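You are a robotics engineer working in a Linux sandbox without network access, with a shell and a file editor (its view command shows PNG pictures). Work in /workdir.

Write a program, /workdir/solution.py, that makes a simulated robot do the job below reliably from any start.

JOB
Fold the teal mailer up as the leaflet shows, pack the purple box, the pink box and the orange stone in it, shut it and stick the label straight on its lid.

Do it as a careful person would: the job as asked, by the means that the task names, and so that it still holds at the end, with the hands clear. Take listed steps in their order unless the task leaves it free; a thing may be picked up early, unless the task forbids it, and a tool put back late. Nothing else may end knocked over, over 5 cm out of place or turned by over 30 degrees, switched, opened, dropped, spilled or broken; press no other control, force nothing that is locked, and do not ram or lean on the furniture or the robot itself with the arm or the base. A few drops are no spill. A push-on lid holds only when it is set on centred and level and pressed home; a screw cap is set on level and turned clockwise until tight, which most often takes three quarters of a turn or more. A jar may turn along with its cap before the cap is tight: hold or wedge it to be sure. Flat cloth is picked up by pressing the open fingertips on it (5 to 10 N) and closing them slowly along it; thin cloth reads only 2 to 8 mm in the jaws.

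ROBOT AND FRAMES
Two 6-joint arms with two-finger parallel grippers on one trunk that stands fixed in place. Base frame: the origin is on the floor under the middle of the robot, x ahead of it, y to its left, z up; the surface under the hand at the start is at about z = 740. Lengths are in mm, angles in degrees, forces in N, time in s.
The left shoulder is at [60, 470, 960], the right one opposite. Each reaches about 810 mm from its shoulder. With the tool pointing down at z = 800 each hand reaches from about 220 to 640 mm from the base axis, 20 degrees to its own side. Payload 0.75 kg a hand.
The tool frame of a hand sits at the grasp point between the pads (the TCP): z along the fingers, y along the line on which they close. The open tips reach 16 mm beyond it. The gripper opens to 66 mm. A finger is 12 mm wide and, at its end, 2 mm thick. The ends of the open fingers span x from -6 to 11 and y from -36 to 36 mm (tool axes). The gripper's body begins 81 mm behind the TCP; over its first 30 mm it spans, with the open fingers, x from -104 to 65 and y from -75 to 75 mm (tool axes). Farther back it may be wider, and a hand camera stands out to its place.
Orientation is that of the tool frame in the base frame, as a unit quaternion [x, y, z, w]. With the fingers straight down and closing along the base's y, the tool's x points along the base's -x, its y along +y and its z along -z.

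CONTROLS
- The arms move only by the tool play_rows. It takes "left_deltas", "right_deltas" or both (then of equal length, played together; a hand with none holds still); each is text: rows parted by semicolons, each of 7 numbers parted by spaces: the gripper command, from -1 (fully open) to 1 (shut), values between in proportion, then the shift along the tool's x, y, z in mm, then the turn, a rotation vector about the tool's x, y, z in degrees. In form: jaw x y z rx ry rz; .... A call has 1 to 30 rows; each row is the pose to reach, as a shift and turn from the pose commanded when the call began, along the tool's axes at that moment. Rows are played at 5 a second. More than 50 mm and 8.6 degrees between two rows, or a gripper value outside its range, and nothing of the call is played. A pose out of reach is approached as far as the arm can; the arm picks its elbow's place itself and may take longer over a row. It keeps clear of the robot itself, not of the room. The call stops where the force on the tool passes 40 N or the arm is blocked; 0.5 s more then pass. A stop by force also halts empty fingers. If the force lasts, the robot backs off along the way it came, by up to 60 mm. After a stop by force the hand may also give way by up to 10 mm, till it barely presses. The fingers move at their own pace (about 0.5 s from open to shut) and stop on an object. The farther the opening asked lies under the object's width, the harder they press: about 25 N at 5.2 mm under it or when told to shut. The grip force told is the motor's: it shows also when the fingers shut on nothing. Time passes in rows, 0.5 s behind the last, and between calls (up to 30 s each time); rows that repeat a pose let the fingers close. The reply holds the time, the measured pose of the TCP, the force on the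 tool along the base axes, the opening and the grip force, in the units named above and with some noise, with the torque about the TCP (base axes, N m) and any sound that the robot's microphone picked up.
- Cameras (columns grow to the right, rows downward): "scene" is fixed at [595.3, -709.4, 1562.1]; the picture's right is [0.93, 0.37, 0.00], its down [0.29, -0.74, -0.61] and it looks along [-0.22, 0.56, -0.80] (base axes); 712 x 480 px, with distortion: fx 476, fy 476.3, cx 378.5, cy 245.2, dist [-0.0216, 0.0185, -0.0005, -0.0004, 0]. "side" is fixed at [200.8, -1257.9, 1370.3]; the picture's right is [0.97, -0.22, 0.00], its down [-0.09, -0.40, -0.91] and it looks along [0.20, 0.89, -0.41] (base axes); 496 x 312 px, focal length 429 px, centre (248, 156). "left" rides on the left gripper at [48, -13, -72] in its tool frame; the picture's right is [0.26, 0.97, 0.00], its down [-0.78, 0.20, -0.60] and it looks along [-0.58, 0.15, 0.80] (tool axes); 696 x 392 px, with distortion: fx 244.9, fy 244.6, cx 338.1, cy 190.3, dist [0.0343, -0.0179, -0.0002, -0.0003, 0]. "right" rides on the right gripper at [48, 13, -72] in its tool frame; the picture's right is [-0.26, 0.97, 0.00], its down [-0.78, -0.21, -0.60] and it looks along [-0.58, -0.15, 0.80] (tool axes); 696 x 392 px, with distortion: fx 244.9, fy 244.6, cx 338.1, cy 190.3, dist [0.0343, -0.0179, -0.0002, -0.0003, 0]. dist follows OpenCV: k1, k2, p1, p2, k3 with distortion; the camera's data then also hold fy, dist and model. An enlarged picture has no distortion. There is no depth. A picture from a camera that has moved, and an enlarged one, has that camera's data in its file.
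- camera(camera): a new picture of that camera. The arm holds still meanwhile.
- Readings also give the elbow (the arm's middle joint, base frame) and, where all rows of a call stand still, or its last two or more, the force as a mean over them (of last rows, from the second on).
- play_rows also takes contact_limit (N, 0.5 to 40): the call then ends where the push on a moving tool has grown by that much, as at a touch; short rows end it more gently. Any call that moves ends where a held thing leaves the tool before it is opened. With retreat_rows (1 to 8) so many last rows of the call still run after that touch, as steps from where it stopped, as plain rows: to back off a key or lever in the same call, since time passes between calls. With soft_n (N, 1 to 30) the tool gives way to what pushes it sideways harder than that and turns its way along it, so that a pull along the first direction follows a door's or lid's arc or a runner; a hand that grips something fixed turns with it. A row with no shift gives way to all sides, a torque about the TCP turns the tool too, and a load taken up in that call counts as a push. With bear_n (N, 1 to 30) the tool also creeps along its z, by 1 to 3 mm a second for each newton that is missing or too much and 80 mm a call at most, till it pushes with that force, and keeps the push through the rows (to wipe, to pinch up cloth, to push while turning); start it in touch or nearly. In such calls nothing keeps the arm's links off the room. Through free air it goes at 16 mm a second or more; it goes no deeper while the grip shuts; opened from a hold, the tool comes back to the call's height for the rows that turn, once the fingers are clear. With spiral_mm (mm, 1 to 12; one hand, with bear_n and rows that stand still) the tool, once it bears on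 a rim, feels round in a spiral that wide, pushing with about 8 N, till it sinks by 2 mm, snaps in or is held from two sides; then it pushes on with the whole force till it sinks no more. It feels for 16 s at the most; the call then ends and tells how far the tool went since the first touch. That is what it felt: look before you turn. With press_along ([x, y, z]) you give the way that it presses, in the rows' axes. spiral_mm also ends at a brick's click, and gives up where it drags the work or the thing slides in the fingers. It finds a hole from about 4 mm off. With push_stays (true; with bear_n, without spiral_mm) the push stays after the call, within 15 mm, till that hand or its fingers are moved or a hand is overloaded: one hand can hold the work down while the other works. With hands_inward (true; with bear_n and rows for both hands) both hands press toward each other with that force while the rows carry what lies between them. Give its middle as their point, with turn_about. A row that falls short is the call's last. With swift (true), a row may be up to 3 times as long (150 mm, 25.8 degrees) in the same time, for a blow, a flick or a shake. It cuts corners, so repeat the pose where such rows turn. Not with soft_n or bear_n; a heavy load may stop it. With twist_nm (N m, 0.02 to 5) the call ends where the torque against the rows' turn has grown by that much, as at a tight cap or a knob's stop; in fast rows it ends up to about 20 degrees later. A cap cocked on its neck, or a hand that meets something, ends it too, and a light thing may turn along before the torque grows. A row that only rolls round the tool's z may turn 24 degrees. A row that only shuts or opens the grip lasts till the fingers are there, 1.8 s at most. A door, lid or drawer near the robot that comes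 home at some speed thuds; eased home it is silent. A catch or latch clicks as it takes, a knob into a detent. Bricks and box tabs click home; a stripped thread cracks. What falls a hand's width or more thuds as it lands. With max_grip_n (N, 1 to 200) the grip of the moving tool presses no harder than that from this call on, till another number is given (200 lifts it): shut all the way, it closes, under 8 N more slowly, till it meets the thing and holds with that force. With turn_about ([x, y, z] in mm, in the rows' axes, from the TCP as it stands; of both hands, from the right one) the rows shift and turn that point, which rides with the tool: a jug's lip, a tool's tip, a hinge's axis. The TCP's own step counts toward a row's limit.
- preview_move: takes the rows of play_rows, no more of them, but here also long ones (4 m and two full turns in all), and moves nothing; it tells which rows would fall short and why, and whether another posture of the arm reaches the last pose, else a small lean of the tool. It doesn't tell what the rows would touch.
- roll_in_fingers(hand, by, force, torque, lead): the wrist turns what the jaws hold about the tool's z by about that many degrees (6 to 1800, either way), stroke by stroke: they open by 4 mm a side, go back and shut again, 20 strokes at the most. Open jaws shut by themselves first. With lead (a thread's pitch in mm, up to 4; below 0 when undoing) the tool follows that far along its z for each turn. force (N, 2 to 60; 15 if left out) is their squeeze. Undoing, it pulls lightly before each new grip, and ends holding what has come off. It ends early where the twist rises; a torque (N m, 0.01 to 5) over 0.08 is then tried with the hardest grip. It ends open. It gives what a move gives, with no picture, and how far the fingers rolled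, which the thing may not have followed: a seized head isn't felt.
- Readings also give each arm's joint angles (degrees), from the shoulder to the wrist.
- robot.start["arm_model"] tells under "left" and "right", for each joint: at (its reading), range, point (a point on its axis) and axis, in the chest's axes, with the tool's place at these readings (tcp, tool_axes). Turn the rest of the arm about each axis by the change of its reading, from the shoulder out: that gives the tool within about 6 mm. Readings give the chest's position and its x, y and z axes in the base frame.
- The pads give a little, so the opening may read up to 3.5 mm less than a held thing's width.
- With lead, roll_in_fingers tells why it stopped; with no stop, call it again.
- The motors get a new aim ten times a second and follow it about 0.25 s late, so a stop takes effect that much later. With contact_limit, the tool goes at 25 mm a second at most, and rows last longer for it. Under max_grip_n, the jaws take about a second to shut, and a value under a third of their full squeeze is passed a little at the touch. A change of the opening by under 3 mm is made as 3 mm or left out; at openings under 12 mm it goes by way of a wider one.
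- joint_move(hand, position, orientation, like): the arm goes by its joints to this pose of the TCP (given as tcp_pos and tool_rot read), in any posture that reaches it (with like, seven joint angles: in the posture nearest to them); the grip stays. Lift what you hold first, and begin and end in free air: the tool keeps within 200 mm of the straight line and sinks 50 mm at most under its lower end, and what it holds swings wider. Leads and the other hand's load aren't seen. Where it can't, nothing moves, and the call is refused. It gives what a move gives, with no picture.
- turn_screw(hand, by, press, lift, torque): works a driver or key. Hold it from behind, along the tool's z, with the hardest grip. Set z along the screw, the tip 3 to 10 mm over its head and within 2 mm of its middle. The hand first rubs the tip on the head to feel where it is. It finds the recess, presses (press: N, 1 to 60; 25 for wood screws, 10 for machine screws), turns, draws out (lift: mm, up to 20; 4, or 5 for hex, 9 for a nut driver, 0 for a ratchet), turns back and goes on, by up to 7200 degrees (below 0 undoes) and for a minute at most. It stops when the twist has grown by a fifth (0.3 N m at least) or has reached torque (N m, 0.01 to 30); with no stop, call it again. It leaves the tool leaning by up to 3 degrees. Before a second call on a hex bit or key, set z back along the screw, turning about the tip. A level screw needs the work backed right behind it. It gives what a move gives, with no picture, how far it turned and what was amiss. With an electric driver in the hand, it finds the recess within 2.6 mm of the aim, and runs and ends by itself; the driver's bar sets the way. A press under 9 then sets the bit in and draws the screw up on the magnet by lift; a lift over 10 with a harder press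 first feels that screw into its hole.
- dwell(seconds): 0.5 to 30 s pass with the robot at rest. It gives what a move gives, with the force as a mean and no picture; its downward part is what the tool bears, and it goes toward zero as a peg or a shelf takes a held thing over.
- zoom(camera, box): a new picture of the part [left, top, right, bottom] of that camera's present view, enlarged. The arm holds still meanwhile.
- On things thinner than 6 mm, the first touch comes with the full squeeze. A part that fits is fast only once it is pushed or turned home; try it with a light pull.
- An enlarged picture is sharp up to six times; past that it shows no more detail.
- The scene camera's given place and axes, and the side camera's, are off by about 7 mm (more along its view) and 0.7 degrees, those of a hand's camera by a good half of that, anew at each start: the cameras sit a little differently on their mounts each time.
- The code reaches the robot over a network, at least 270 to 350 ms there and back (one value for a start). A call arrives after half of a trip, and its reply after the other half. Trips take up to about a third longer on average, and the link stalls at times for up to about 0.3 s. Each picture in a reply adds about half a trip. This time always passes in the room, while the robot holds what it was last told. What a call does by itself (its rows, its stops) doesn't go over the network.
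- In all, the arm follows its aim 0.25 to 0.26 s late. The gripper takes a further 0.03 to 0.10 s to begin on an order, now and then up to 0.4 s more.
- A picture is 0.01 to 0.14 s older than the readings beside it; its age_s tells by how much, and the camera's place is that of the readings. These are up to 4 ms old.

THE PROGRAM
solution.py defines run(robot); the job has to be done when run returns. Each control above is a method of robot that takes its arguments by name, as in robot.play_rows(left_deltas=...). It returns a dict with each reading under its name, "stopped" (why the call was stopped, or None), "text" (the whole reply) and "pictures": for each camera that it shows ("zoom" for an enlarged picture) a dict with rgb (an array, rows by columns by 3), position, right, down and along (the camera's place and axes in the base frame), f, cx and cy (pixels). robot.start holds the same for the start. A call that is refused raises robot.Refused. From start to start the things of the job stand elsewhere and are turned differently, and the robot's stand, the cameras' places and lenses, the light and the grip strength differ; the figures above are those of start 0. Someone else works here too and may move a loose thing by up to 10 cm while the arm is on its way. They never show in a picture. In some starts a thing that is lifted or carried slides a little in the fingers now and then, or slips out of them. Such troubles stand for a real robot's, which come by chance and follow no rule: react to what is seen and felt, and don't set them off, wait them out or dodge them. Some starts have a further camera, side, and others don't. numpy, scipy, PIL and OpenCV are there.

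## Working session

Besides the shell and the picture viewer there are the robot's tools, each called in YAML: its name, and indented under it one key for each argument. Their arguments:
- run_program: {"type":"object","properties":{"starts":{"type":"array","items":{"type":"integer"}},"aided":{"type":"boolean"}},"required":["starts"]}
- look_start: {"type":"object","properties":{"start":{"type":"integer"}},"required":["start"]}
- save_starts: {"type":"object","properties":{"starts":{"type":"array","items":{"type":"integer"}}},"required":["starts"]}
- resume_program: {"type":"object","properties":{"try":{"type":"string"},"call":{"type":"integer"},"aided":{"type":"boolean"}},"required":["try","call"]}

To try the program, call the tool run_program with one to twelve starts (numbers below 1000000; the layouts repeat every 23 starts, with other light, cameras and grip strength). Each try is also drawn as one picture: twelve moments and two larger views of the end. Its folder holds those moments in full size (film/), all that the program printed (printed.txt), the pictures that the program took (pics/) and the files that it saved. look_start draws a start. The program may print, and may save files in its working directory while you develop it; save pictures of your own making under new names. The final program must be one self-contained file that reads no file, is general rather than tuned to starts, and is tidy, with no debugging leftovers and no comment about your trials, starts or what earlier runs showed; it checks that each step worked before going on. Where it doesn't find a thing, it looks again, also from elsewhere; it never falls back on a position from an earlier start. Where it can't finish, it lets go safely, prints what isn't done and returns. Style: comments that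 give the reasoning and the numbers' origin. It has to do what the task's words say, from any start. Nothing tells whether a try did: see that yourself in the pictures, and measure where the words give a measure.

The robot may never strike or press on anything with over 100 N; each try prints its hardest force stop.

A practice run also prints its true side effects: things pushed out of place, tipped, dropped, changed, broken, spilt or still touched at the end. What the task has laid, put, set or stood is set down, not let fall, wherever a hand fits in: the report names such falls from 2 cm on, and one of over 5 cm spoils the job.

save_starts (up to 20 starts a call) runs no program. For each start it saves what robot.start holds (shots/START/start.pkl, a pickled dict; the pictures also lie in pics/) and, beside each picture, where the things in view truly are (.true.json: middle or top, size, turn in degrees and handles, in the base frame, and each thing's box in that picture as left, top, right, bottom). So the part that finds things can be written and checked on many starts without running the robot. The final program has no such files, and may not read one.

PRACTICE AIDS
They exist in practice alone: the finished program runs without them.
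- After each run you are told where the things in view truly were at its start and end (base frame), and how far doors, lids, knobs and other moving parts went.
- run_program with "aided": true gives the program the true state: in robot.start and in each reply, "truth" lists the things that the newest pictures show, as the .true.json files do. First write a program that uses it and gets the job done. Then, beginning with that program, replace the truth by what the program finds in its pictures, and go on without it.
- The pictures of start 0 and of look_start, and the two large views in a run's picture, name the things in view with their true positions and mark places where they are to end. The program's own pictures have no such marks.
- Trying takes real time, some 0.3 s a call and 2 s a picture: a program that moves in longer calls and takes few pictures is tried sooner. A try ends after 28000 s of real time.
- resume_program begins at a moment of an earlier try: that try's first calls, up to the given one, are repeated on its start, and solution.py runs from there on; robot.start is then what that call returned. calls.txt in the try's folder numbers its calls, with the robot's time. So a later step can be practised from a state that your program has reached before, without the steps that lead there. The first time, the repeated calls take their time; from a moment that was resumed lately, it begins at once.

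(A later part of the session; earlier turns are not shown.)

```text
truly, at the start (base frame, mm): teal mailer middle [351.0, 30.0, 741.0], turned -58.0 degrees; purple box middle [395.0, 363.0, 748.0], turned -48.0 degrees; teal mailer inside top [354.0, 32.0, 743.0], turned -58.0 degrees; pink box middle [281.0, -380.0, 748.0], turned -35.0 degrees; orange stone middle [314.0, -218.0, 749.0], turned 92.0 degrees; label middle [472.0, -249.0, 815.0], turned -108.0 degrees; teal mailer back wall middle [421.0, 73.0, 741.0], turned to -0.0 degrees (shut 90.0, open 0.0); teal mailer left outer wall middle [287.0, 135.0, 741.0], turned to -0.0 degrees (shut 90.0, open 0.0); teal mailer left back ear middle [360.0, 168.0, 741.0], turned to 0.0 degrees (shut 90.0, open 0.0); teal mailer front wall middle [282.0, -12.0, 741.0], turned to -0.0 degrees (shut 90.0, open 0.0); label feeder middle [507.0, -260.0, 777.0], turned -108.0 degrees; teal mailer left wall top middle [270.0, 162.0, 741.0], turned to 0.0 degrees (shut 90.0, open 0.0); teal mailer left front ear middle [224.0, 84.0, 741.0], turned to -0.0 degrees (shut 90.0, open 0.0); teal mailer right front ear middle [342.0, -108.0, 741.0], turned to -0.0 degrees (shut 90.0, open 0.0); teal mailer lid middle [488.0, 115.0, 741.0], turned to -0.0 degrees (shut 90.0, open 0.0); teal mailer right inner wall middle [449.0, -129.0, 741.0], turned to 0.0 degrees (shut 90.0, open 0.0)
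truly, at the end (base frame, mm): teal mailer middle [384.0, 29.0, 741.0], turned -89.0 degrees; purple box middle [390.0, 25.0, 751.0], turned -89.0 degrees; teal mailer inside top [388.0, 29.0, 743.0], turned -89.0 degrees; pink box middle [392.0, -7.0, 767.0], turned -179.0 degrees; orange stone middle [391.0, 60.0, 768.0], turned -85.0 degrees; label middle [380.0, 9.0, 799.0], turned -89.0 degrees; label feeder middle [507.0, -260.0, 777.0], turned -108.0 degrees; teal mailer left wall top middle [382.0, 119.0, 800.0], turned to 89.0 degrees (shut 90.0, open 0.0); teal mailer left front ear middle [352.0, 119.0, 769.0], turned to 89.4 degrees (shut 90.0, open 0.0); teal mailer left outer wall middle [382.0, 123.0, 771.0], turned to 89.5 degrees (shut 90.0, open 0.0); teal mailer left inner wall middle [382.0, 115.0, 771.0], turned to 90.3 degrees (shut 90.0, open 0.0); teal mailer left lid wing middle [383.0, 111.0, 776.0], turned to 90.3 degrees (shut 90.0, open 0.0); teal mailer left back ear middle [411.0, 120.0, 769.0], turned to 89.5 degrees (shut 90.0, open 0.0); teal mailer right wall top middle [385.0, -61.0, 799.0], turned to 94.0 degrees (shut 90.0, open 0.0); teal mailer right front ear middle [355.0, -62.0, 769.0], turned to 89.5 degrees (shut 90.0, open 0.0); teal mailer right outer wall middle [385.0, -64.0, 771.0], turned to 89.5 degrees (shut 90.0, open 0.0)
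truly, parts that move: teal mailer back wall turns from 90 (shut) to 0 (open) degrees: -0 at the start, -0.1 to 92.6 on the way, 91.1 at the end; teal mailer left outer wall turns from 90 (shut) to 0 (open) degrees: -0 at the start, -0 to 90.4 on the way, 89.5 at the end; teal mailer left back ear turns from 90 (shut) to 0 (open) degrees: 0 at the start, 0 to 172 on the way, 89.5 at the end; teal mailer front wall turns from 90 (shut) to 0 (open) degrees: -0 at the start, -0 to 134.5 on the way, 89.3 at the end; teal mailer left wall top turns from 90 (shut) to 0 (open) degrees: 0 at the start, -0.9 to 99.1 on the way, 89 at the end; teal mailer left front ear turns from 90 (shut) to 0 (open) degrees: -0 at the start, -1.4 to 172 on the way, 89.4 at the end; teal mailer right front ear turns from 90 (shut) to 0 (open) degrees: -0 at the start, -1.4 to 168.2 on the way, 89.5 at the end; teal mailer lid turns from 90 (shut) to 0 (open) degrees: -0 at the start, -1.9 to 91.5 on the way, 91.5 at the end
The mailer is folded, packed, shut and labelled.

start 140: the program ran to its end; ended at 1852 s after 632 calls; force stops 1, the hardest at 47 N; side effects: none; picture: runs/169_start140/film.png
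truly, at the start (base frame, mm): teal mailer middle [399.0, 59.0, 741.0], turned -20.0 degrees; purple box middle [297.0, 378.0, 748.0], turned 162.0 degrees; teal mailer inside top [400.0, 63.0, 743.0], turned -20.0 degrees; pink box middle [260.0, -95.0, 748.0], turned 17.0 degrees; orange stone middle [294.0, -320.0, 749.0], turned 62.0 degrees; label middle [442.0, -296.0, 815.0], turned -88.0 degrees; label feeder middle [479.0, -294.0, 777.0], turned -88.0 degrees; teal mailer left outer wall middle [284.0, 102.0, 741.0], turned to -0.0 degrees (shut 90.0, open 0.0); teal mailer left back ear middle [320.0, 174.0, 741.0], turned to 0.0 degrees (shut 90.0, open 0.0); teal mailer front wall middle [371.0, -17.0, 741.0], turned to -0.0 degrees (shut 90.0, open 0.0); teal mailer left wall top middle [253.0, 113.0, 741.0], turned to 0.0 degrees (shut 90.0, open 0.0); teal mailer right front ear middle [477.0, -55.0, 741.0], turned to -0.0 degrees (shut 90.0, open 0.0); teal mailer back wall middle [427.0, 136.0, 741.0], turned to -0.0 degrees (shut 90.0, open 0.0); teal mailer left front ear middle [265.0, 23.0, 741.0], turned to -0.0 degrees (shut 90.0, open 0.0); teal mailer left inner wall middle [224.0, 124.0, 741.0], turned to 0.0 degrees (shut 90.0, open 0.0); teal mailer left lid wing middle [358.0, 247.0, 741.0], turned to 0.0 degrees (shut 90.0, open 0.0)
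truly, at the end (base frame, mm): teal mailer middle [381.0, -2.0, 741.0], turned -91.0 degrees; purple box middle [388.0, -4.0, 751.0], turned 89.0 degrees; teal mailer inside top [385.0, -2.0, 743.0], turned -91.0 degrees; pink box middle [388.0, -38.0, 767.0], turned 179.0 degrees; orange stone middle [390.0, 26.0, 768.0], turned -92.0 degrees; label middle [380.0, -22.0, 799.0], turned -93.0 degrees; label feeder middle [475.0, -296.0, 777.0], turned -88.0 degrees; teal mailer left wall top middle [382.0, 88.0, 800.0], turned to 88.7 degrees (shut 90.0, open 0.0); teal mailer right wall top middle [379.0, -92.0, 800.0], turned to 88.3 degrees (shut 90.0, open 0.0); teal mailer left front ear middle [352.0, 89.0, 769.0], turned to 89.4 degrees (shut 90.0, open 0.0); teal mailer left outer wall middle [382.0, 92.0, 771.0], turned to 89.5 degrees (shut 90.0, open 0.0); teal mailer right front ear middle [350.0, -92.0, 769.0], turned to 89.4 degrees (shut 90.0, open 0.0); teal mailer right outer wall middle [379.0, -95.0, 771.0], turned to 89.5 degrees (shut 90.0, open 0.0); teal mailer left inner wall middle [382.0, 84.0, 771.0], turned to 90.6 degrees (shut 90.0, open 0.0); teal mailer left lid wing middle [383.0, 80.0, 776.0], turned to 89.2 degrees (shut 90.0, open 0.0); teal mailer right inner wall middle [380.0, -88.0, 771.0], turned to 91.0 degrees (shut 90.0, open 0.0)
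truly, parts that move: teal mailer left outer wall turns from 90 (shut) to 0 (open) degrees: -0 at the start, -0 to 90.4 on the way, 89.5 at the end; teal mailer left back ear turns from 90 (shut) to 0 (open) degrees: 0 at the start, 0 to 172 on the way, 89.5 at the end; teal mailer front wall turns from 90 (shut) to 0 (open) degrees: -0 at the start, -0 to 136.7 on the way, 89.3 at the end; teal mailer left wall top turns from 90 (shut) to 0 (open) degrees: 0 at the start, 0 to 98.7 on the way, 88.7 at the end; teal mailer right front ear turns from 90 (shut) to 0 (open) degrees: -0 at the start, -3.1 to 164.7 on the way, 89.4 at the end; teal mailer back wall turns from 90 (shut) to 0 (open) degrees: -0 at the start, -0.2 to 92.6 on the way, 91.1 at the end; teal mailer left front ear turns from 90 (shut) to 0 (open) degrees: -0 at the start, -3.1 to 166.5 on the way, 89.4 at the end; teal mailer left inner wall turns from 90 (shut) to 0 (open) degrees: 0 at the start, 0 to 106.1 on the way, 90.6 at the end
While folding up a first ear: the left arm stopped short: stopped in row 2 (left hand): the force on the tool passed its limit at 47 N (the readings are from after the stop); the commanded pose is now the measured one.
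While folding the front: the front has not stayed up.
While packing the purple box: the purple box is not in the jaws.
The mailer is folded, packed, shut and labelled.

start 141: the program ran to its end; ended at 1628 s after 564 calls; force stops 0; side effects: none; picture: runs/169_start141/film.png
truly, at the start (base frame, mm): teal mailer middle [376.0, 25.0, 741.0], turned -98.0 degrees; purple box middle [508.0, 326.0, 748.0], turned 2.0 degrees; teal mailer inside top [380.0, 25.0, 743.0], turned -98.0 degrees; pink box middle [448.0, -295.0, 748.0], turned 95.0 degrees; orange stone middle [545.0, -173.0, 749.0], turned -21.0 degrees; label middle [529.0, -357.0, 815.0], turned -110.0 degrees; label feeder middle [564.0, -370.0, 777.0], turned -110.0 degrees; teal mailer right inner wall middle [351.0, -159.0, 741.0], turned to 0.0 degrees (shut 90.0, open 0.0); teal mailer front wall middle [296.0, 37.0, 741.0], turned to -0.0 degrees (shut 90.0, open 0.0); teal mailer left front ear middle [312.0, 148.0, 741.0], turned to -0.0 degrees (shut 90.0, open 0.0); teal mailer right wall top middle [355.0, -128.0, 741.0], turned to 0.0 degrees (shut 90.0, open 0.0); teal mailer right back ear middle [440.0, -97.0, 741.0], turned to 0.0 degrees (shut 90.0, open 0.0); teal mailer right lid wing middle [522.0, -99.0, 741.0], turned to 0.0 degrees (shut 90.0, open 0.0); teal mailer left outer wall middle [393.0, 147.0, 741.0], turned to -0.0 degrees (shut 90.0, open 0.0); mailer leaflet middle [768.0, -303.0, 873.0], turned -90.0 degrees; teal mailer left wall top middle [397.0, 179.0, 741.0], turned to 0.0 degrees (shut 90.0, open 0.0)
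truly, at the end (base frame, mm): teal mailer middle [358.0, 32.0, 741.0], turned -88.0 degrees; purple box middle [367.0, 28.0, 751.0], turned -89.0 degrees; teal mailer inside top [362.0, 33.0, 743.0], turned -88.0 degrees; pink box middle [366.0, -4.0, 767.0], turned -180.0 degrees; orange stone middle [366.0, 63.0, 768.0], turned -90.0 degrees; label middle [357.0, 12.0, 799.0], turned -90.0 degrees; teal mailer left wall top middle [355.0, 123.0, 800.0], turned to 87.9 degrees (shut 90.0, open 0.0); label feeder middle [560.0, -370.0, 777.0], turned -109.0 degrees; teal mailer left outer wall middle [355.0, 126.0, 771.0], turned to 89.5 degrees (shut 90.0, open 0.0); teal mailer left front ear middle [326.0, 122.0, 769.0], turned to 89.4 degrees (shut 90.0, open 0.0); teal mailer left inner wall middle [355.0, 119.0, 771.0], turned to 91.4 degrees (shut 90.0, open 0.0); teal mailer left lid wing middle [357.0, 115.0, 776.0], turned to 89.5 degrees (shut 90.0, open 0.0); teal mailer left back ear middle [384.0, 123.0, 769.0], turned to 89.5 degrees (shut 90.0, open 0.0); teal mailer right wall top middle [360.0, -58.0, 800.0], turned to 88.4 degrees (shut 90.0, open 0.0); teal mailer right front ear middle [330.0, -58.0, 769.0], turned to 89.4 degrees (shut 90.0, open 0.0); teal mailer right outer wall middle [360.0, -61.0, 771.0], turned to 89.5 degrees (shut 90.0, open 0.0)
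truly, parts that move: teal mailer right inner wall turns from 90 (shut) to 0 (open) degrees: 0 at the start, 0 to 111.2 on the way, 90.9 at the end; teal mailer front wall turns from 90 (shut) to 0 (open) degrees: -0 at the start, -0 to 134.3 on the way, 89.3 at the end; teal mailer left front ear turns from 90 (shut) to 0 (open) degrees: -0 at the start, -0.7 to 169.5 on the way, 89.4 at the end; teal mailer right wall top turns from 90 (shut) to 0 (open) degrees: 0 at the start, 0 to 91.8 on the way, 88.4 at the end; teal mailer right back ear turns from 90 (shut) to 0 (open) degrees: 0 at the start, 0 to 165.5 on the way, 89.5 at the end; teal mailer right lid wing turns from 90 (shut) to 0 (open) degrees: 0 at the start, 0 to 169.7 on the way, 88.9 at the end; teal mailer left outer wall turns from 90 (shut) to 0 (open) degrees: -0 at the start, -0.1 to 90.4 on the way, 89.5 at the end; teal mailer left wall top turns from 90 (shut) to 0 (open) degrees: 0 at the start, -0.7 to 98.5 on the way, 87.9 at the end
While packing the orange stone: the right arm stopped short: stopped in row 12 (right hand): the held thing left the tool; the commanded pose is now the measured one.
The mailer is folded, packed, shut and labelled.

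start 142: the program ran to its end; ended at 1153 s after 401 calls; force stops 1, the hardest at 40 N; side effects: none; picture: runs/169_start142/film.png
truly, at the start (base frame, mm): teal mailer middle [301.0, -17.0, 741.0], turned -107.0 degrees; purple box middle [244.0, 231.0, 748.0], turned 1.0 degrees; teal mailer inside top [305.0, -19.0, 743.0], turned -107.0 degrees; pink box middle [230.0, -417.0, 748.0], turned 86.0 degrees; orange stone middle [429.0, -262.0, 749.0], turned 146.0 degrees; label middle [331.0, -420.0, 815.0], turned -68.0 degrees; teal mailer front wall middle [224.0, 6.0, 741.0], turned to -0.0 degrees (shut 90.0, open 0.0); teal mailer back wall middle [380.0, -41.0, 741.0], turned to -0.0 degrees (shut 90.0, open 0.0); teal mailer right outer wall middle [266.0, -135.0, 741.0], turned to -0.0 degrees (shut 90.0, open 0.0); teal mailer right front ear middle [192.0, -102.0, 741.0], turned to -0.0 degrees (shut 90.0, open 0.0); teal mailer left outer wall middle [337.0, 100.0, 741.0], turned to -0.0 degrees (shut 90.0, open 0.0); teal mailer right back ear middle [345.0, -149.0, 741.0], turned to 0.0 degrees (shut 90.0, open 0.0); teal mailer left front ear middle [258.0, 114.0, 741.0], turned to -0.0 degrees (shut 90.0, open 0.0); teal mailer right wall top middle [256.0, -165.0, 741.0], turned to 0.0 degrees (shut 90.0, open 0.0); teal mailer left back ear middle [411.0, 67.0, 741.0], turned to 0.0 degrees (shut 90.0, open 0.0); teal mailer left wall top middle [347.0, 131.0, 741.0], turned to 0.0 degrees (shut 90.0, open 0.0)
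truly, at the end (base frame, mm): teal mailer middle [426.0, 53.0, 742.0], turned -105.0 degrees; purple box middle [586.0, 289.0, 748.0], turned -180.0 degrees; teal mailer inside top [430.0, 52.0, 743.0], turned -105.0 degrees; pink box middle [231.0, -343.0, 748.0], turned 88.0 degrees; orange stone middle [420.0, -533.0, 749.0], turned -89.0 degrees; label middle [331.0, -420.0, 815.0], turned -68.0 degrees; label feeder middle [365.0, -407.0, 777.0], turned -68.0 degrees; teal mailer left inner wall middle [468.0, 217.0, 796.0], turned to 1.3 degrees (shut 90.0, open 0.0); mailer leaflet middle [601.0, -383.0, 873.0], turned -89.0 degrees; teal mailer left wall top middle [462.0, 192.0, 777.0], turned to 1.3 degrees (shut 90.0, open 0.0); teal mailer left front ear middle [408.0, 151.0, 776.0], turned to 89.0 degrees (shut 90.0, open 0.0); teal mailer right inner wall middle [383.0, -110.0, 797.0], turned to 1.4 degrees (shut 90.0, open 0.0); teal mailer left outer wall middle [455.0, 167.0, 758.0], turned to 34.9 degrees (shut 90.0, open 0.0); teal mailer right wall top middle [390.0, -86.0, 777.0], turned to 1.3 degrees (shut 90.0, open 0.0); teal mailer front wall middle [365.0, 69.0, 768.0], turned to 68.1 degrees (shut 90.0, open 0.0); teal mailer right outer wall middle [396.0, -60.0, 758.0], turned to 35.2 degrees (shut 90.0, open 0.0)
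truly, parts that move: teal mailer front wall turns from 90 (shut) to 0 (open) degrees: -0 at the start, -0.7 to 133 on the way, 68.1 at the end; teal mailer back wall turns from 90 (shut) to 0 (open) degrees: -0 at the start, -10.9 to 3.7 on the way, -0 at the end; teal mailer right outer wall turns from 90 (shut) to 0 (open) degrees: -0 at the start, -0 to 75.5 on the way, 35.2 at the end; teal mailer right front ear turns from 90 (shut) to 0 (open) degrees: -0 at the start, -0 to 164.3 on the way, 86.2 at the end; teal mailer left outer wall turns from 90 (shut) to 0 (open) degrees: -0 at the start, -0 to 75.8 on the way, 34.9 at the end; teal mailer right back ear turns from 90 (shut) to 0 (open) degrees: 0 at the start, 0 to 172 on the way, 89.4 at the end; teal mailer left front ear turns from 90 (shut) to 0 (open) degrees: -0 at the start, -0 to 170.4 on the way, 89 at the end; teal mailer right wall top turns from 90 (shut) to 0 (open) degrees: 0 at the start, 0 to 7.5 on the way, 1.3 at the end
While folding the front: the orange stone is not in the jaws.
While folding the front: the blank has slid in the fingers.
While folding the front: the hands get no hold of the purple box.
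While fetching the goods: the right arm stopped short: stopped in row 15 (right hand): the force on the tool passed its limit at 40 N (the readings are from after the stop); the commanded pose is now the measured one.
While fetching the goods: the right arm stopped short: out of reach.
While fetching the goods: the right arm stopped short: out of reach.
While fetching the goods: the right arm stopped short: out of reach.
While fetching the goods: the right arm stopped short: out of reach.
While fetching the goods: the right arm stopped short: out of reach.
While fetching the goods: the right arm stopped short: out of reach.
While fetching the goods: the right arm stopped short: out of reach.
Not done: fetching the goods; raising the walls and rolling the sides; placing the tray; packing the purple box; packing the pink box; packing the orange stone; placing the packed tray; folding the lid's right wing; folding the lid's left wing; folding the flap; shutting the lid; laying the label on the lid; pressing the label on.
```

```bash
cd /workdir && cat src/g_carry.py && sed -n 335,401p runs/169_start142/calls.txt | tr '\n' ';' | cut -c1-2500; ls runs/169_start142 runs/169_start142/film
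```

```text
# ---------------------------------------------------------------- holding and moving the mailer

TAG_OF = {"left": "L", "right": "R"}
PIVOT = vec(0, 55, 0)        # the middle of the flat blank


def carried(station, name, before, after):
    """The station of a hand that holds this panel, once the mailer has moved or folded."""
    (R, t), (Q, u) = before.frames()[name], after.frames()[name]
    return u + Q @ R.T @ (station[0] - t), Q @ R.T @ station[1], SHUT


def pinch_ways(mailer, name):
    """Ways to take an upright panel from above, 18 mm under its top edge, with the pads in its plane."""
    Q = mailer.frames()[name][0]
    normal, down = Q[:, 2], -Q @ PANELS[name][2]
    spots = [(x, -92) for x in (-60, -28, 28, 60)] if name == "front" else [(TAGS[name[-1]] * 122, 80)]
    for spot, slant, roll in itertools.product(spots, (0, -15, 15, -30, 30), (0, 180)):
        station = (mailer.on(name, *spot), turned(normal * slant) @ tool_axes(down, normal) @ about_z(roll), jaw_for(40))
        yield abs(slant) / 8, [backed(station, 55), station]


def wall_ways(mailer, tag):
    """Ways to take a finished side wall from above."""
    s = TAGS[tag]
    for along, slant, roll in itertools.product((-10, -25), (16, 8, 24), (0, 180)):
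        station = (mailer.at(s * 90, along, 36), leaning(s * mailer.axes[:, 0], 0, s * slant, roll), jaw_for(40))
        yield abs(slant - 16) / 4 + abs(along) / 10, [backed(station, 55), station]


def handles(mailer):
    """What the mailer can be pulled along by: the panels that the hand touches there, and the ways to take hold."""
    if mailer.angles["lid"] > 45:
        return []
    walls = [(side_panels(tag), wall_ways(mailer, tag)) for tag in mailer.locked()]
    return walls or [([name], pinch_ways(mailer, name)) for name in ("front", "back ear L", "back ear R") if mailer.angles[name] > 55]


def routes(start, goal):
    """Ways to slide the mailer, shortest first: straight, or by way of a spot where it turns. Yields the mailer at every 15 mm."""
    first, last, turn = start.at(*PIVOT)[:2], goal.at(*PIVOT)[:2], wrap(goal.yaw - start.yaw)
    found = []
    for swing in (turn, turn - 360 * np.sign(turn)):
        found.append([(*first, 0), (*last, swing)])
        for x, y, early, late in itertools.product(range(380, 540, 30), range(-120, 300, 30), (0, 0.3), (1, 0.7)):
            found.append([(*first, 0), (x, y, early * swing), (x, y, late * swing), (*last, swing)])

    def lengths(corners):
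        return np.linalg.norm(np.diff(corners, axis=0) * (1, 1, 3), axis=1)      # a degree moves the blank's rim by some 3 mm

    for corners in sorted(found, key=lambda corners: lengths(corners).sum()):
        marks = np.r_[0, np.cumsum(lengths(corners) + 1e-6)]
        places = np.column_stack([np.interp(np.linspace(0, marks[-1], int(marks[-1] / 15) + 2), marks, c) for c in np.transpose(corners)])
        yield [start.copy(x=x - dx, y=y - dy, yaw=start.yaw + swing) for x, y, swing in places for dx, dy, _ in [about_z(start.yaw + swing) @ PIVOT]]


class Mover(Porter):
    def take_hold(self, side, above, station, thickest=6):
        """Pinch card. One layer reads about 2 mm in the jaws, a finished side wall 9."""
        self.travel(side, above)
        self.go(side, [station], step=15, settle=True)
        self.go(side, [station[:2] + (SHUT,)] * 4, max_grip_n=200)
        if not 1.0 < self.arms[side].opening < thickest:
            raise Trouble(f"the {side} hand has not got hold of the card")

    def bear_down(self, side, force):
        """The arms give 4 mm for each newton sideways, so a hand holds the mailer by pressing it on the table."""
        arm = self.arms[side]
        self.go(side, [arm.pushing(arm.tip() + (arm.jaw,), -force * UP)], step=5, free=False)

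    def let_go(self, side, distance=55, opening=40):
        station = self.arms[side].tip() + (SHUT,)
        self.go(side, [station] + [backed(station, 0, jaw_for(opening))] * 2 + [backed(station, distance, jaw_for(opening))], step=20)

    def press(self, side, stations, force=-15 * UP):
        above, station = stations
        self.travel(side, above)
        self.go(side, [raised(station, 8)])
        self.go(side, [station, self.arms[side].pushing(station, force)], step=4, free=False)

    def lift_off(self, side):
        tip, R = self.arms[side].tip()
        self.go(side, [(tip, R), (tip + UP * 80, R)], free=False)

    def leeway(self, mailer):
        """How far the mailer stays from what must not be moved, and from tipping off the table."""
        points = card_points(mailer)
        fixed = [thing.solid.distance(points).min() for name, thing in self.things.items() if name not in GOODS]
        return min(plate_distance(points), self.on_table(mailer.at(0, 30, 0)) - 50, *fixed)

    def free_routes(self, goal):
        ends = min(self.leeway(self.mailer), self.leeway(goal)) - 3
        for wanted in (min(25, ends), min(10, ends)):
            for route in routes(self.mailer, goal):
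                if all(self.leeway(mailer) > wanted for mailer in some(route, 7) + route):
                    yield route

    def plan_leg(self, side, route):
        """The hold with which this hand gets the mailer farthest along the route."""
        start, ways = route[0], []
        for touched, holds in handles(start):
            for cost, (above, grip) in self.rank(side, holds, self.around(side, [*touched, *GOODS], others=[]), 20):
                path = [(mailer.at(*start.local(grip[0])), about_z(mailer.yaw - start.yaw) @ grip[1], SHUT) for mailer in route[1:]]
                ways += [(cost + 8 * (len(path) - end) + 30 * (end < len(path)), [above, grip] + path[:end]) for end in range(1, len(path) + 1)]
        cost, stations = self.best(side, ways, self.around(side, [*PANELS, *GOODS], others=[]))
        return cost, side, stations

    def plan_carry(self, goal):
        """A route that the hands can cover between them, with a step to spare at each change, and its first leg."""
        for route in itertools.islice(self.free_routes(goal), 0, 200, 7):       # neighbours in that order are much alike
            legs, rest = [], route
            while len(legs) < 4:
                legs.append(cheapest(self.plan_leg(side, rest) for side in SIDES)[1:])
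                steps = len(legs[-1][1] or ()) - 2
                if steps == len(rest) - 1:
                    return route, *legs[0]
                if steps < 3:
                    break
                rest = rest[steps - 1:]
        raise Trouble("the hands find no way to move the mailer")

    def carry(self, goal):
        """Slide the mailer to the goal, changing hands as often as the wrists need."""
        for _ in range(6):
            route, side, stations = self.plan_carry(goal)
            self.clear(np.vstack([card_points(mailer) for mailer in route]))
            above, grip, *path = stations
            self.approach(side, stations)
            self.take_hold(side, above, grip, 12)
            self.go(side, [raised(station[:2], 6) for station in [grip] + path] + path[-1:], step=15, turn=5, free=False)
            self.mailer = route[len(path)]
            self.let_go(side)
            self.locate()
            if np.hypot(goal.x - self.mailer.x, goal.y - self.mailer.y) + 3 * abs(wrap(goal.yaw - self.mailer.yaw)) < 20:
                return
        raise Trouble("the mailer does not get to where it is wanted")

    def better_place(self, plan, cost):
        """A place where the plan costs so much less than here that the move is worth it, or None."""
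        places = []
        for x, y, yaw in itertools.product((355, 380, 405, 430, 455), range(-90, 240, 30), (-78, -90, -102)):
            place = self.mailer.copy(x=x, y=y, yaw=yaw)
            leeway = self.leeway(place)
            if leeway > 10 and self.on_table(card_points(place, ["floor"])) > 5:
                # Off the middle, the farther arm reaches best when the lid is turned a little its way.
                places.append((abs(x - WORKPLACE.x) / 5 + abs(y - WORKPLACE.y) / 12 + abs(yaw + 90 + y / 15) / 1.2 + max(0, 60 - leeway) / 3, place))
        found = []
        for prior, place in sorted(places, key=lambda p: p[0]):
            total = prior + plan(place)[0]
            if np.isfinite(total):
                found.append((total, place))
            if len(found) >= 8:
                break
        total, place = cheapest(found)[:2]
        return place if total + 15 < cost else None

    def staged(self, plan, purpose, easy=1000):
        """A plan's outcome, less its cost. Unless it is easy where the mailer lies, the mailer is first slid to a better place."""
        found = plan(self.mailer)
        for _ in range(2):       # it may arrive so far off that the plan is still poor
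            goal = self.better_place(plan, found[0]) if found[0] > easy and handles(self.mailer) else None
            if not goal:
                break
            self.carry(goal)
            found = plan(self.mailer)
        if np.isinf(found[0]):
            raise Trouble(f"the hands have no room to {purpose}")
        return found[1:]
335 942.0 s play_rows;336 943.1 s joint_move;337 946.1 s play_rows;338 952.6 s play_rows;339 956.4 s play_rows;340 956.8 s camera;341 961.1 s play_rows;342 961.5 s camera;343 966.4 s play_rows;344 969.5 s play_rows;345 969.9 s camera;346 977.3 s play_rows;347 979.2 s play_rows;348 980.3 s joint_move;349 983.5 s play_rows;350 990.5 s play_rows;351 994.6 s play_rows;352 998.3 s play_rows;353 998.6 s camera;354 1003.0 s play_rows;355 1003.3 s camera;356 1008.3 s play_rows;357 1011.2 s play_rows;358 1011.5 s camera;359 1019.7 s play_rows;360 1021.0 s play_rows;361 1022.0 s joint_move;362 1025.2 s play_rows;363 1031.8 s play_rows;364 1035.5 s play_rows;365 1035.9 s camera;366 1040.2 s play_rows;367 1040.6 s camera;368 1045.6 s play_rows;369 1048.6 s play_rows;370 1048.9 s camera;371 1056.5 s play_rows;372 1058.4 s play_rows;373 1059.4 s joint_move;374 1062.6 s play_rows;375 1069.5 s play_rows;376 1073.6 s play_rows;377 1077.3 s play_rows;378 1077.7 s camera;379 1082.0 s play_rows;380 1082.3 s camera;381 1087.4 s play_rows;382 1090.3 s play_rows;383 1090.7 s camera;384 1098.8 s play_rows;385 1100.1 s play_rows;386 1101.1 s joint_move;387 1104.2 s play_rows;388 1110.7 s play_rows;389 1114.4 s play_rows;390 1114.8 s camera;391 1119.1 s play_rows;392 1119.4 s camera;393 1124.6 s play_rows;394 1127.6 s play_rows;395 1128.1 s camera;396 1135.7 s play_rows;397 1137.6 s play_rows;398 1138.7 s joint_move;399 1141.8 s play_rows;400 1148.7 s play_rows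;401 1152.8 s play_rows;
runs/169_start142:
calls.txt
film
film.png
pics
printed.txt
solution.py

runs/169_start142/film:
00_0s.png
01_50s.png
02_82s.png
03_129s.png
04_189s.png
05_271s.png
06_355s.png
07_492s.png
08_684s.png
09_894s.png
10_995s.png
11_1153s.png
```

View /workdir/runs/169_start142/film.png

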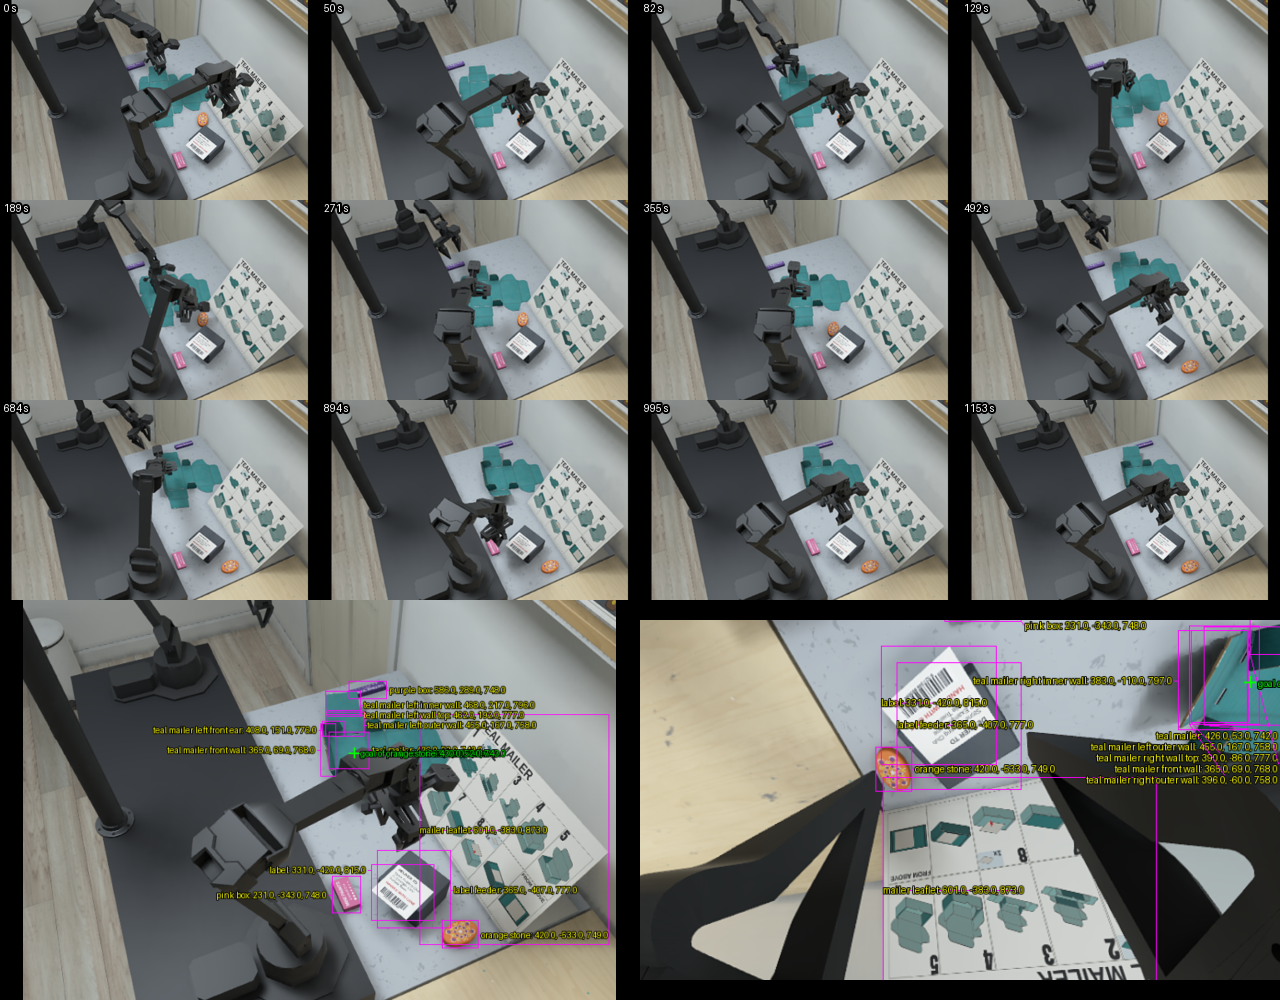

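```bash
cd /workdir && cat src/f_goods.py
```

```text
# ---------------------------------------------------------------- moving the goods

WORKPLACE = Mailer(385, 30, -90)         # where both arms reach all parts of the blank best
GRIPS = {"orange stone": 20, "pink box": 10, "purple box": 10}       # N; the boxes are light cartons


def side_of(thing):
    return SIDES[int(thing.middle[1] < 0)]


def as_met(mailer, name):
    """The mailer as the hand has to reckon with it. With the long box the hand fits between brim and lid only just, but both give."""
    return mailer.folded({"front": 83, "lid": -6}) if name == "purple box" and mailer.locked() else mailer


def in_tray(thing, mailer):
    return mailer.locked() and (np.abs(mailer.local(thing.middle)[:2]) < (HALF_X, HALF_Y)).all()


def carry_ways(thing, berth, mailer):
    """Ways to take a thing across its width and lay it in its berth.

    In the tray the hand may be tipped away from the lid. The long box then rests on an edge, 14 mm before its middle."""
    length, width, height = thing.size
    spares, firsts = ((8,), range(0, 29, 4)) if in_tray(thing, mailer) else ((26, 14), (0,))
    lasts = (0, 17) if in_tray(berth, mailer) else (0,)
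    # One fingertip ends 3.5 mm above the table and the other at most 7, which is still under the round stone's widest part.
    for slant, rise, roll, along in itertools.product((0, -10, 10, -20, 20, -30, 30), (0, -3.5, 3.5), (0, 180), (0, -0.2, 0.2)):
        grip = leaning(vec(0, 1, 0), np.degrees(rise / width), slant, roll)
        spot = vec(along * length, 0, 3.5 + low_corner(grip, width / 2) - height / 2)
        for spare, end, first, last in itertools.product(spares, (0, 180), firsts, lasts):
            P, Q = turned(mailer.axes[:, 0] * first), turned(mailer.axes[:, 0] * last) @ berth.axes @ about_z(end)
            take = (thing.middle + UP * 7 * sind(first) + P @ thing.axes @ spot, P @ thing.axes @ grip, jaw_for(width + spare))
            lay = (berth.middle + UP * 14 * sind(last) + Q @ spot, Q @ grip, jaw_for(width + 6))
            # The hand comes in along its fingers, but once the thing's ends are between the walls it may not move lengthwise.
            rim = (lay[0] + 45 * unit(cross(berth.axes[:, 0], cross(berth.axes[:, 0], lay[1][:, 2]))), *lay[1:])
            cost = abs(slant) / 8 + 5 * abs(rise) + 25 * abs(along) + (26 - spare) / 3 + (first + last) / 2
            yield cost, [(take[0] + 70 * P @ UP, *take[1:]), take, backed(rim, 35), rim, lay]


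class Porter(Surveyor):
    def on_table(self, points):
        """How far the points stay from the table's edges."""
        near, far = self.table
        return min((points[..., :2] - near).min(), (far - points[..., :2]).min())

    def recognise(self, view, name):
        """Note where this picture shows one of the goods, near its last place. Returns how far it was off, or None."""
        old = self.things[name]
        thing, score = find_goods([view], name, region(old.middle, 130), old.middle[2] - old.size[2] / 2)
        if score > FOUND:
            self.things[name] = thing
            return np.linalg.norm(thing.middle - old.middle) + abs(wrap(thing.yaw - old.yaw, 180))

    def spot(self, name):
        """Look at one of the goods from near by, and all over the table if it has gone from there."""
        middle, side = self.things[name].middle, side_of(self.things[name])
        self.park(other_side(side))
        if self.recognise(self.peer(side, middle, 260, 15), name) is None:
            thing, score = find_goods(self.overlook(420), name)
            if score < FOUND:
                raise Trouble(f"the {name} is nowhere to be seen")
            self.things[name] = thing

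    def slid(self, side, name, thing, take):
        """How far the held thing is off its place between the pads, along its length, in the tool's axes."""
        view, (tip, R) = self.look(side), self.arms[side].tip()
        # The picture is read as if the thing should be lying on the table at the origin.
        grip, axes = (take[0] - thing.middle) @ thing.axes + UP * (TABLE + thing.size[2] / 2), thing.axes.T @ take[1]
        view.p, view.R = grip + axes @ R.T @ (view.p - tip), axes @ R.T @ view.R
        seen, score = find_goods([view], name, region(np.zeros(2), 30))
        return (score > FOUND) * np.clip(seen.middle[0], -20, 20) * axes[0]

    def plan_shift(self, name, berth, start=None):
        return self.either(carry_ways(start or self.things[name], berth, self.mailer), [name], as_met(self.mailer, name), 10)

    def shift(self, name, berth):
        """Pick one of the goods up and set it down in the berth."""
        # It may be moved while the hand is on its way, so the last look is from right above it.
        for count in range(5):
            _, side, stations = self.plan_shift(name, berth)
            if stations is None:
                self.shove(name)
                continue
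            self.approach(side, stations)
            off = 0 if in_tray(self.things[name], self.mailer) else self.recognise(self.look(side), name)
            if off is None and count < 3:        # after that it is the fingers that hide it
                self.spot(name)
            elif off is None or off < 12:
                break
        else:
            raise Trouble(f"the hands get no hold of the {name}")
        arm, thing = self.arms[side], self.things[name]
        ways = [(cost + np.linalg.norm(turn_of(way[1][1].T @ stations[1][1])) / 4, way) for cost, way in carry_ways(thing, berth, self.mailer)]
        above, take, over, rim, lay = self.best(side, ways, self.around(side, [name], [as_met(self.mailer, name)], []), 10)[1] or stations
        self.travel(side, above)
        self.go(side, [((2 * take[0] + above[0]) / 3, take[1])], settle=True)
        self.go(side, [take], step=8)
        self.go(side, [take[:2] + (SHUT,)] * 6, max_grip_n=GRIPS[name])
        if not 10 < arm.opening < thing.size[1] + 8:
            raise Trouble(f"the {name} is not in the jaws")
        self.load = block((thing.middle - take[0]) @ take[1], take[1].T @ thing.axes, thing.size)
        del self.things[name]
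        try:
            self.go(side, [above[:2] + (SHUT,)], step=15)
            self.travel(side, over[:2] + (SHUT,))
            off = lay[1] @ self.slid(side, name, thing, take) if thing.size[0] < 100 else 0      # else its ends are out of view
            rim, lay = ((tip - off, R, jaw) for tip, R, jaw in (rim, lay))
            self.go(side, [rim[:2]], step=15, settle=True)
            if arm.opening < 10:
                raise Trouble(f"the {name} has slipped out of the jaws")
        except Trouble:
            self.things[name] = Thing((*arm.tip()[0][:2], TABLE + thing.size[2] / 2), thing.yaw, thing.size)
            raise
        self.load, self.things[name] = None, berth
        self.go(side, [lay[:2], arm.pushing(lay[:2], -2 * UP)], step=6, free=False)
        self.go(side, [lay] * 3 + [rim, over], step=15, max_grip_n=200)

    def shift_to_best(self, name, plans):
        """Of costs and berths. Returns whether any can be reached."""
        cost, berth = cheapest(plans)[:2]
        if np.isfinite(cost):
            self.shift(name, berth)
        return np.isfinite(cost)

    def room_round(self, name, thing):
        """The gap, seen from above, between a thing at this place and all else."""
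        points = np.vstack([other.solid.points for n, other in self.things.items() if n != name] + [card_points(self.mailer)])
        return min(thing.gap(points), thing.solid.points[:, 0].min() - 175)

    def shove_ways(self, name):
        """Ways to push a thing out of a tight spot with two fingertips, towards the middle of the table."""
        thing, middle = self.things[name], WORKPLACE.at(0, 0, 0)
        for k, s, distance in itertools.product((0, 1), (1, -1), range(40, 200, 30)):
            way = s * thing.axes[:, k]
            rooms = [self.room_round(name, Thing(thing.middle + way * d, thing.yaw, thing.size)) for d in range(10, distance + 1, 10)]
            gain = np.linalg.norm(thing.middle - middle) - np.linalg.norm(thing.middle + way * distance - middle)
            if gain > -15 and min(rooms) > min(0, self.room_round(name, thing) - 4) and self.on_table(thing.middle + way * distance) > 30:
                for slant, lean, roll in itertools.product((0, -15, 15, -30, 30), (0, -8, 8), (0, 90, 180, 270)):
                    R = leaning(cross(UP, way), lean, slant, roll)
                    start = thing.middle - way * (thing.size[k] / 2 + 14) + UP * (5 + low_corner(R, 10) - thing.size[2] / 2)
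                    shifts = (70 * UP, 0, way * (distance + 9), way * distance, way * distance + 70 * UP)
                    yield (abs(slant) / 8 + abs(lean) / 2 + distance / 10 - gain / 5 - 2 * min(rooms[-1], 60),
                           [(start + shift, R, SHUT if roll % 180 else jaw_for(16)) for shift in shifts])

    def shove(self, name):
        _, side, stations = self.either(self.shove_ways(name), [name], wanted=10)
        if stations is None or in_tray(self.things[name], self.mailer):
            raise Trouble(f"the hands have no room at the {name}")
        self.approach(side, stations)
        self.go(side, stations[1:], step=12, free=False)
        thing = self.things[name]
        self.things[name] = Thing(thing.middle + stations[3][0] - stations[1][0], thing.yaw, thing.size)
        self.spot(name)

    def put_aside(self, name, points, onward=None):
        """Move one of the goods clear of these points and of all later work, to where it can be taken on to its onward berth.

        Returns whether there was such a place."""
        self.spot(name)
        for _ in range(3):
            if self.plan_shift(name, self.things[name])[2]:
                break
            self.shove(name)
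        thing, (near, far), workplace, berths = self.things[name], self.table, card_points(WORKPLACE), []
        arms = [arm for arm in self.arms.values() if np.linalg.norm(thing.middle - arm.points[1]) < 690 or arm.side == side_of(thing)]
        for x, y, yaw in itertools.product(np.arange(near[0] + 35, 720, 25), np.arange(near[1] + 30, far[1] - 29, 25), (0, 90)):
            berth = Thing((x, y, TABLE + thing.size[2] / 2), yaw, thing.size)
            within_reach = any(np.linalg.norm(berth.middle - arm.points[1]) < 690 for arm in arms)
            if within_reach and berth.gap(points) > 22 and self.on_table(berth.solid.points) > 10 and self.room_round(name, berth) > 20:
                merit = (min(berth.gap(workplace), 100) + min(berth.gap(points), 70) + 2 * min(self.room_round(name, berth), 50)
                         + min(self.on_table(berth.solid.points), 30))
                berths.append((np.linalg.norm(berth.middle - thing.middle) / 10 - merit, berth))
        # A hold that is tight where the thing lies is so for every berth. Best is the first place that is easy too.
        here, found = self.plan_shift(name, thing)[0], []
        for _, berth in sorted(berths, key=lambda b: b[0])[:100]:
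            there, away = self.plan_shift(name, berth)[0] - here, self.plan_shift(name, onward or berth, berth)[0]
            found.append((max(0, there - 15) + max(0, away - (40 if onward else 10)), berth))
            if found[-1][0] == 0:
                break
        return self.shift_to_best(name, found)

    def fetch(self):
        """Bring goods out of tight spots, as the upright lid will make them harder still to get at."""
        for name in GOODS:
            if self.plan_shift(name, self.things[name])[0] > 12:
                self.put_aside(name, card_points(self.mailer))

    def hand_over(self, name):
        """Lay one of the goods on flat card, from where the other hand can take it to its half of the table. Returns whether it can."""
        thing, side, plans = self.things[name], other_side(side_of(self.things[name])), []
        for (panel, x, y), yaw in itertools.product((("back", 0, 162), ("outer L", -153, 0), ("outer R", 153, 0)), range(0, 180, 45)):
            if self.mailer.angles[panel] < 5:
                berth = Thing(self.mailer.at(x, y, CARD + thing.size[2] / 2), yaw, thing.size)
                away = self.best(side, carry_ways(berth, berth, self.mailer), self.around(side, [name], others=[]), 10)[0]
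                plans.append((self.plan_shift(name, berth)[0] + away, berth))
        return self.shift_to_best(name, plans)

    def clear(self, points):
        """Put aside the goods that lie on the table within 20 mm of these points."""
        points = points[points[:, 2] < TABLE + 45]
        for name in GOODS:
            if len(points) and name in self.things and self.things[name].gap(points) < 20:
                if not (self.put_aside(name, points) or (self.hand_over(name) and self.put_aside(name, points))):
                    raise Trouble(f"there is no room to put the {name} aside")
```

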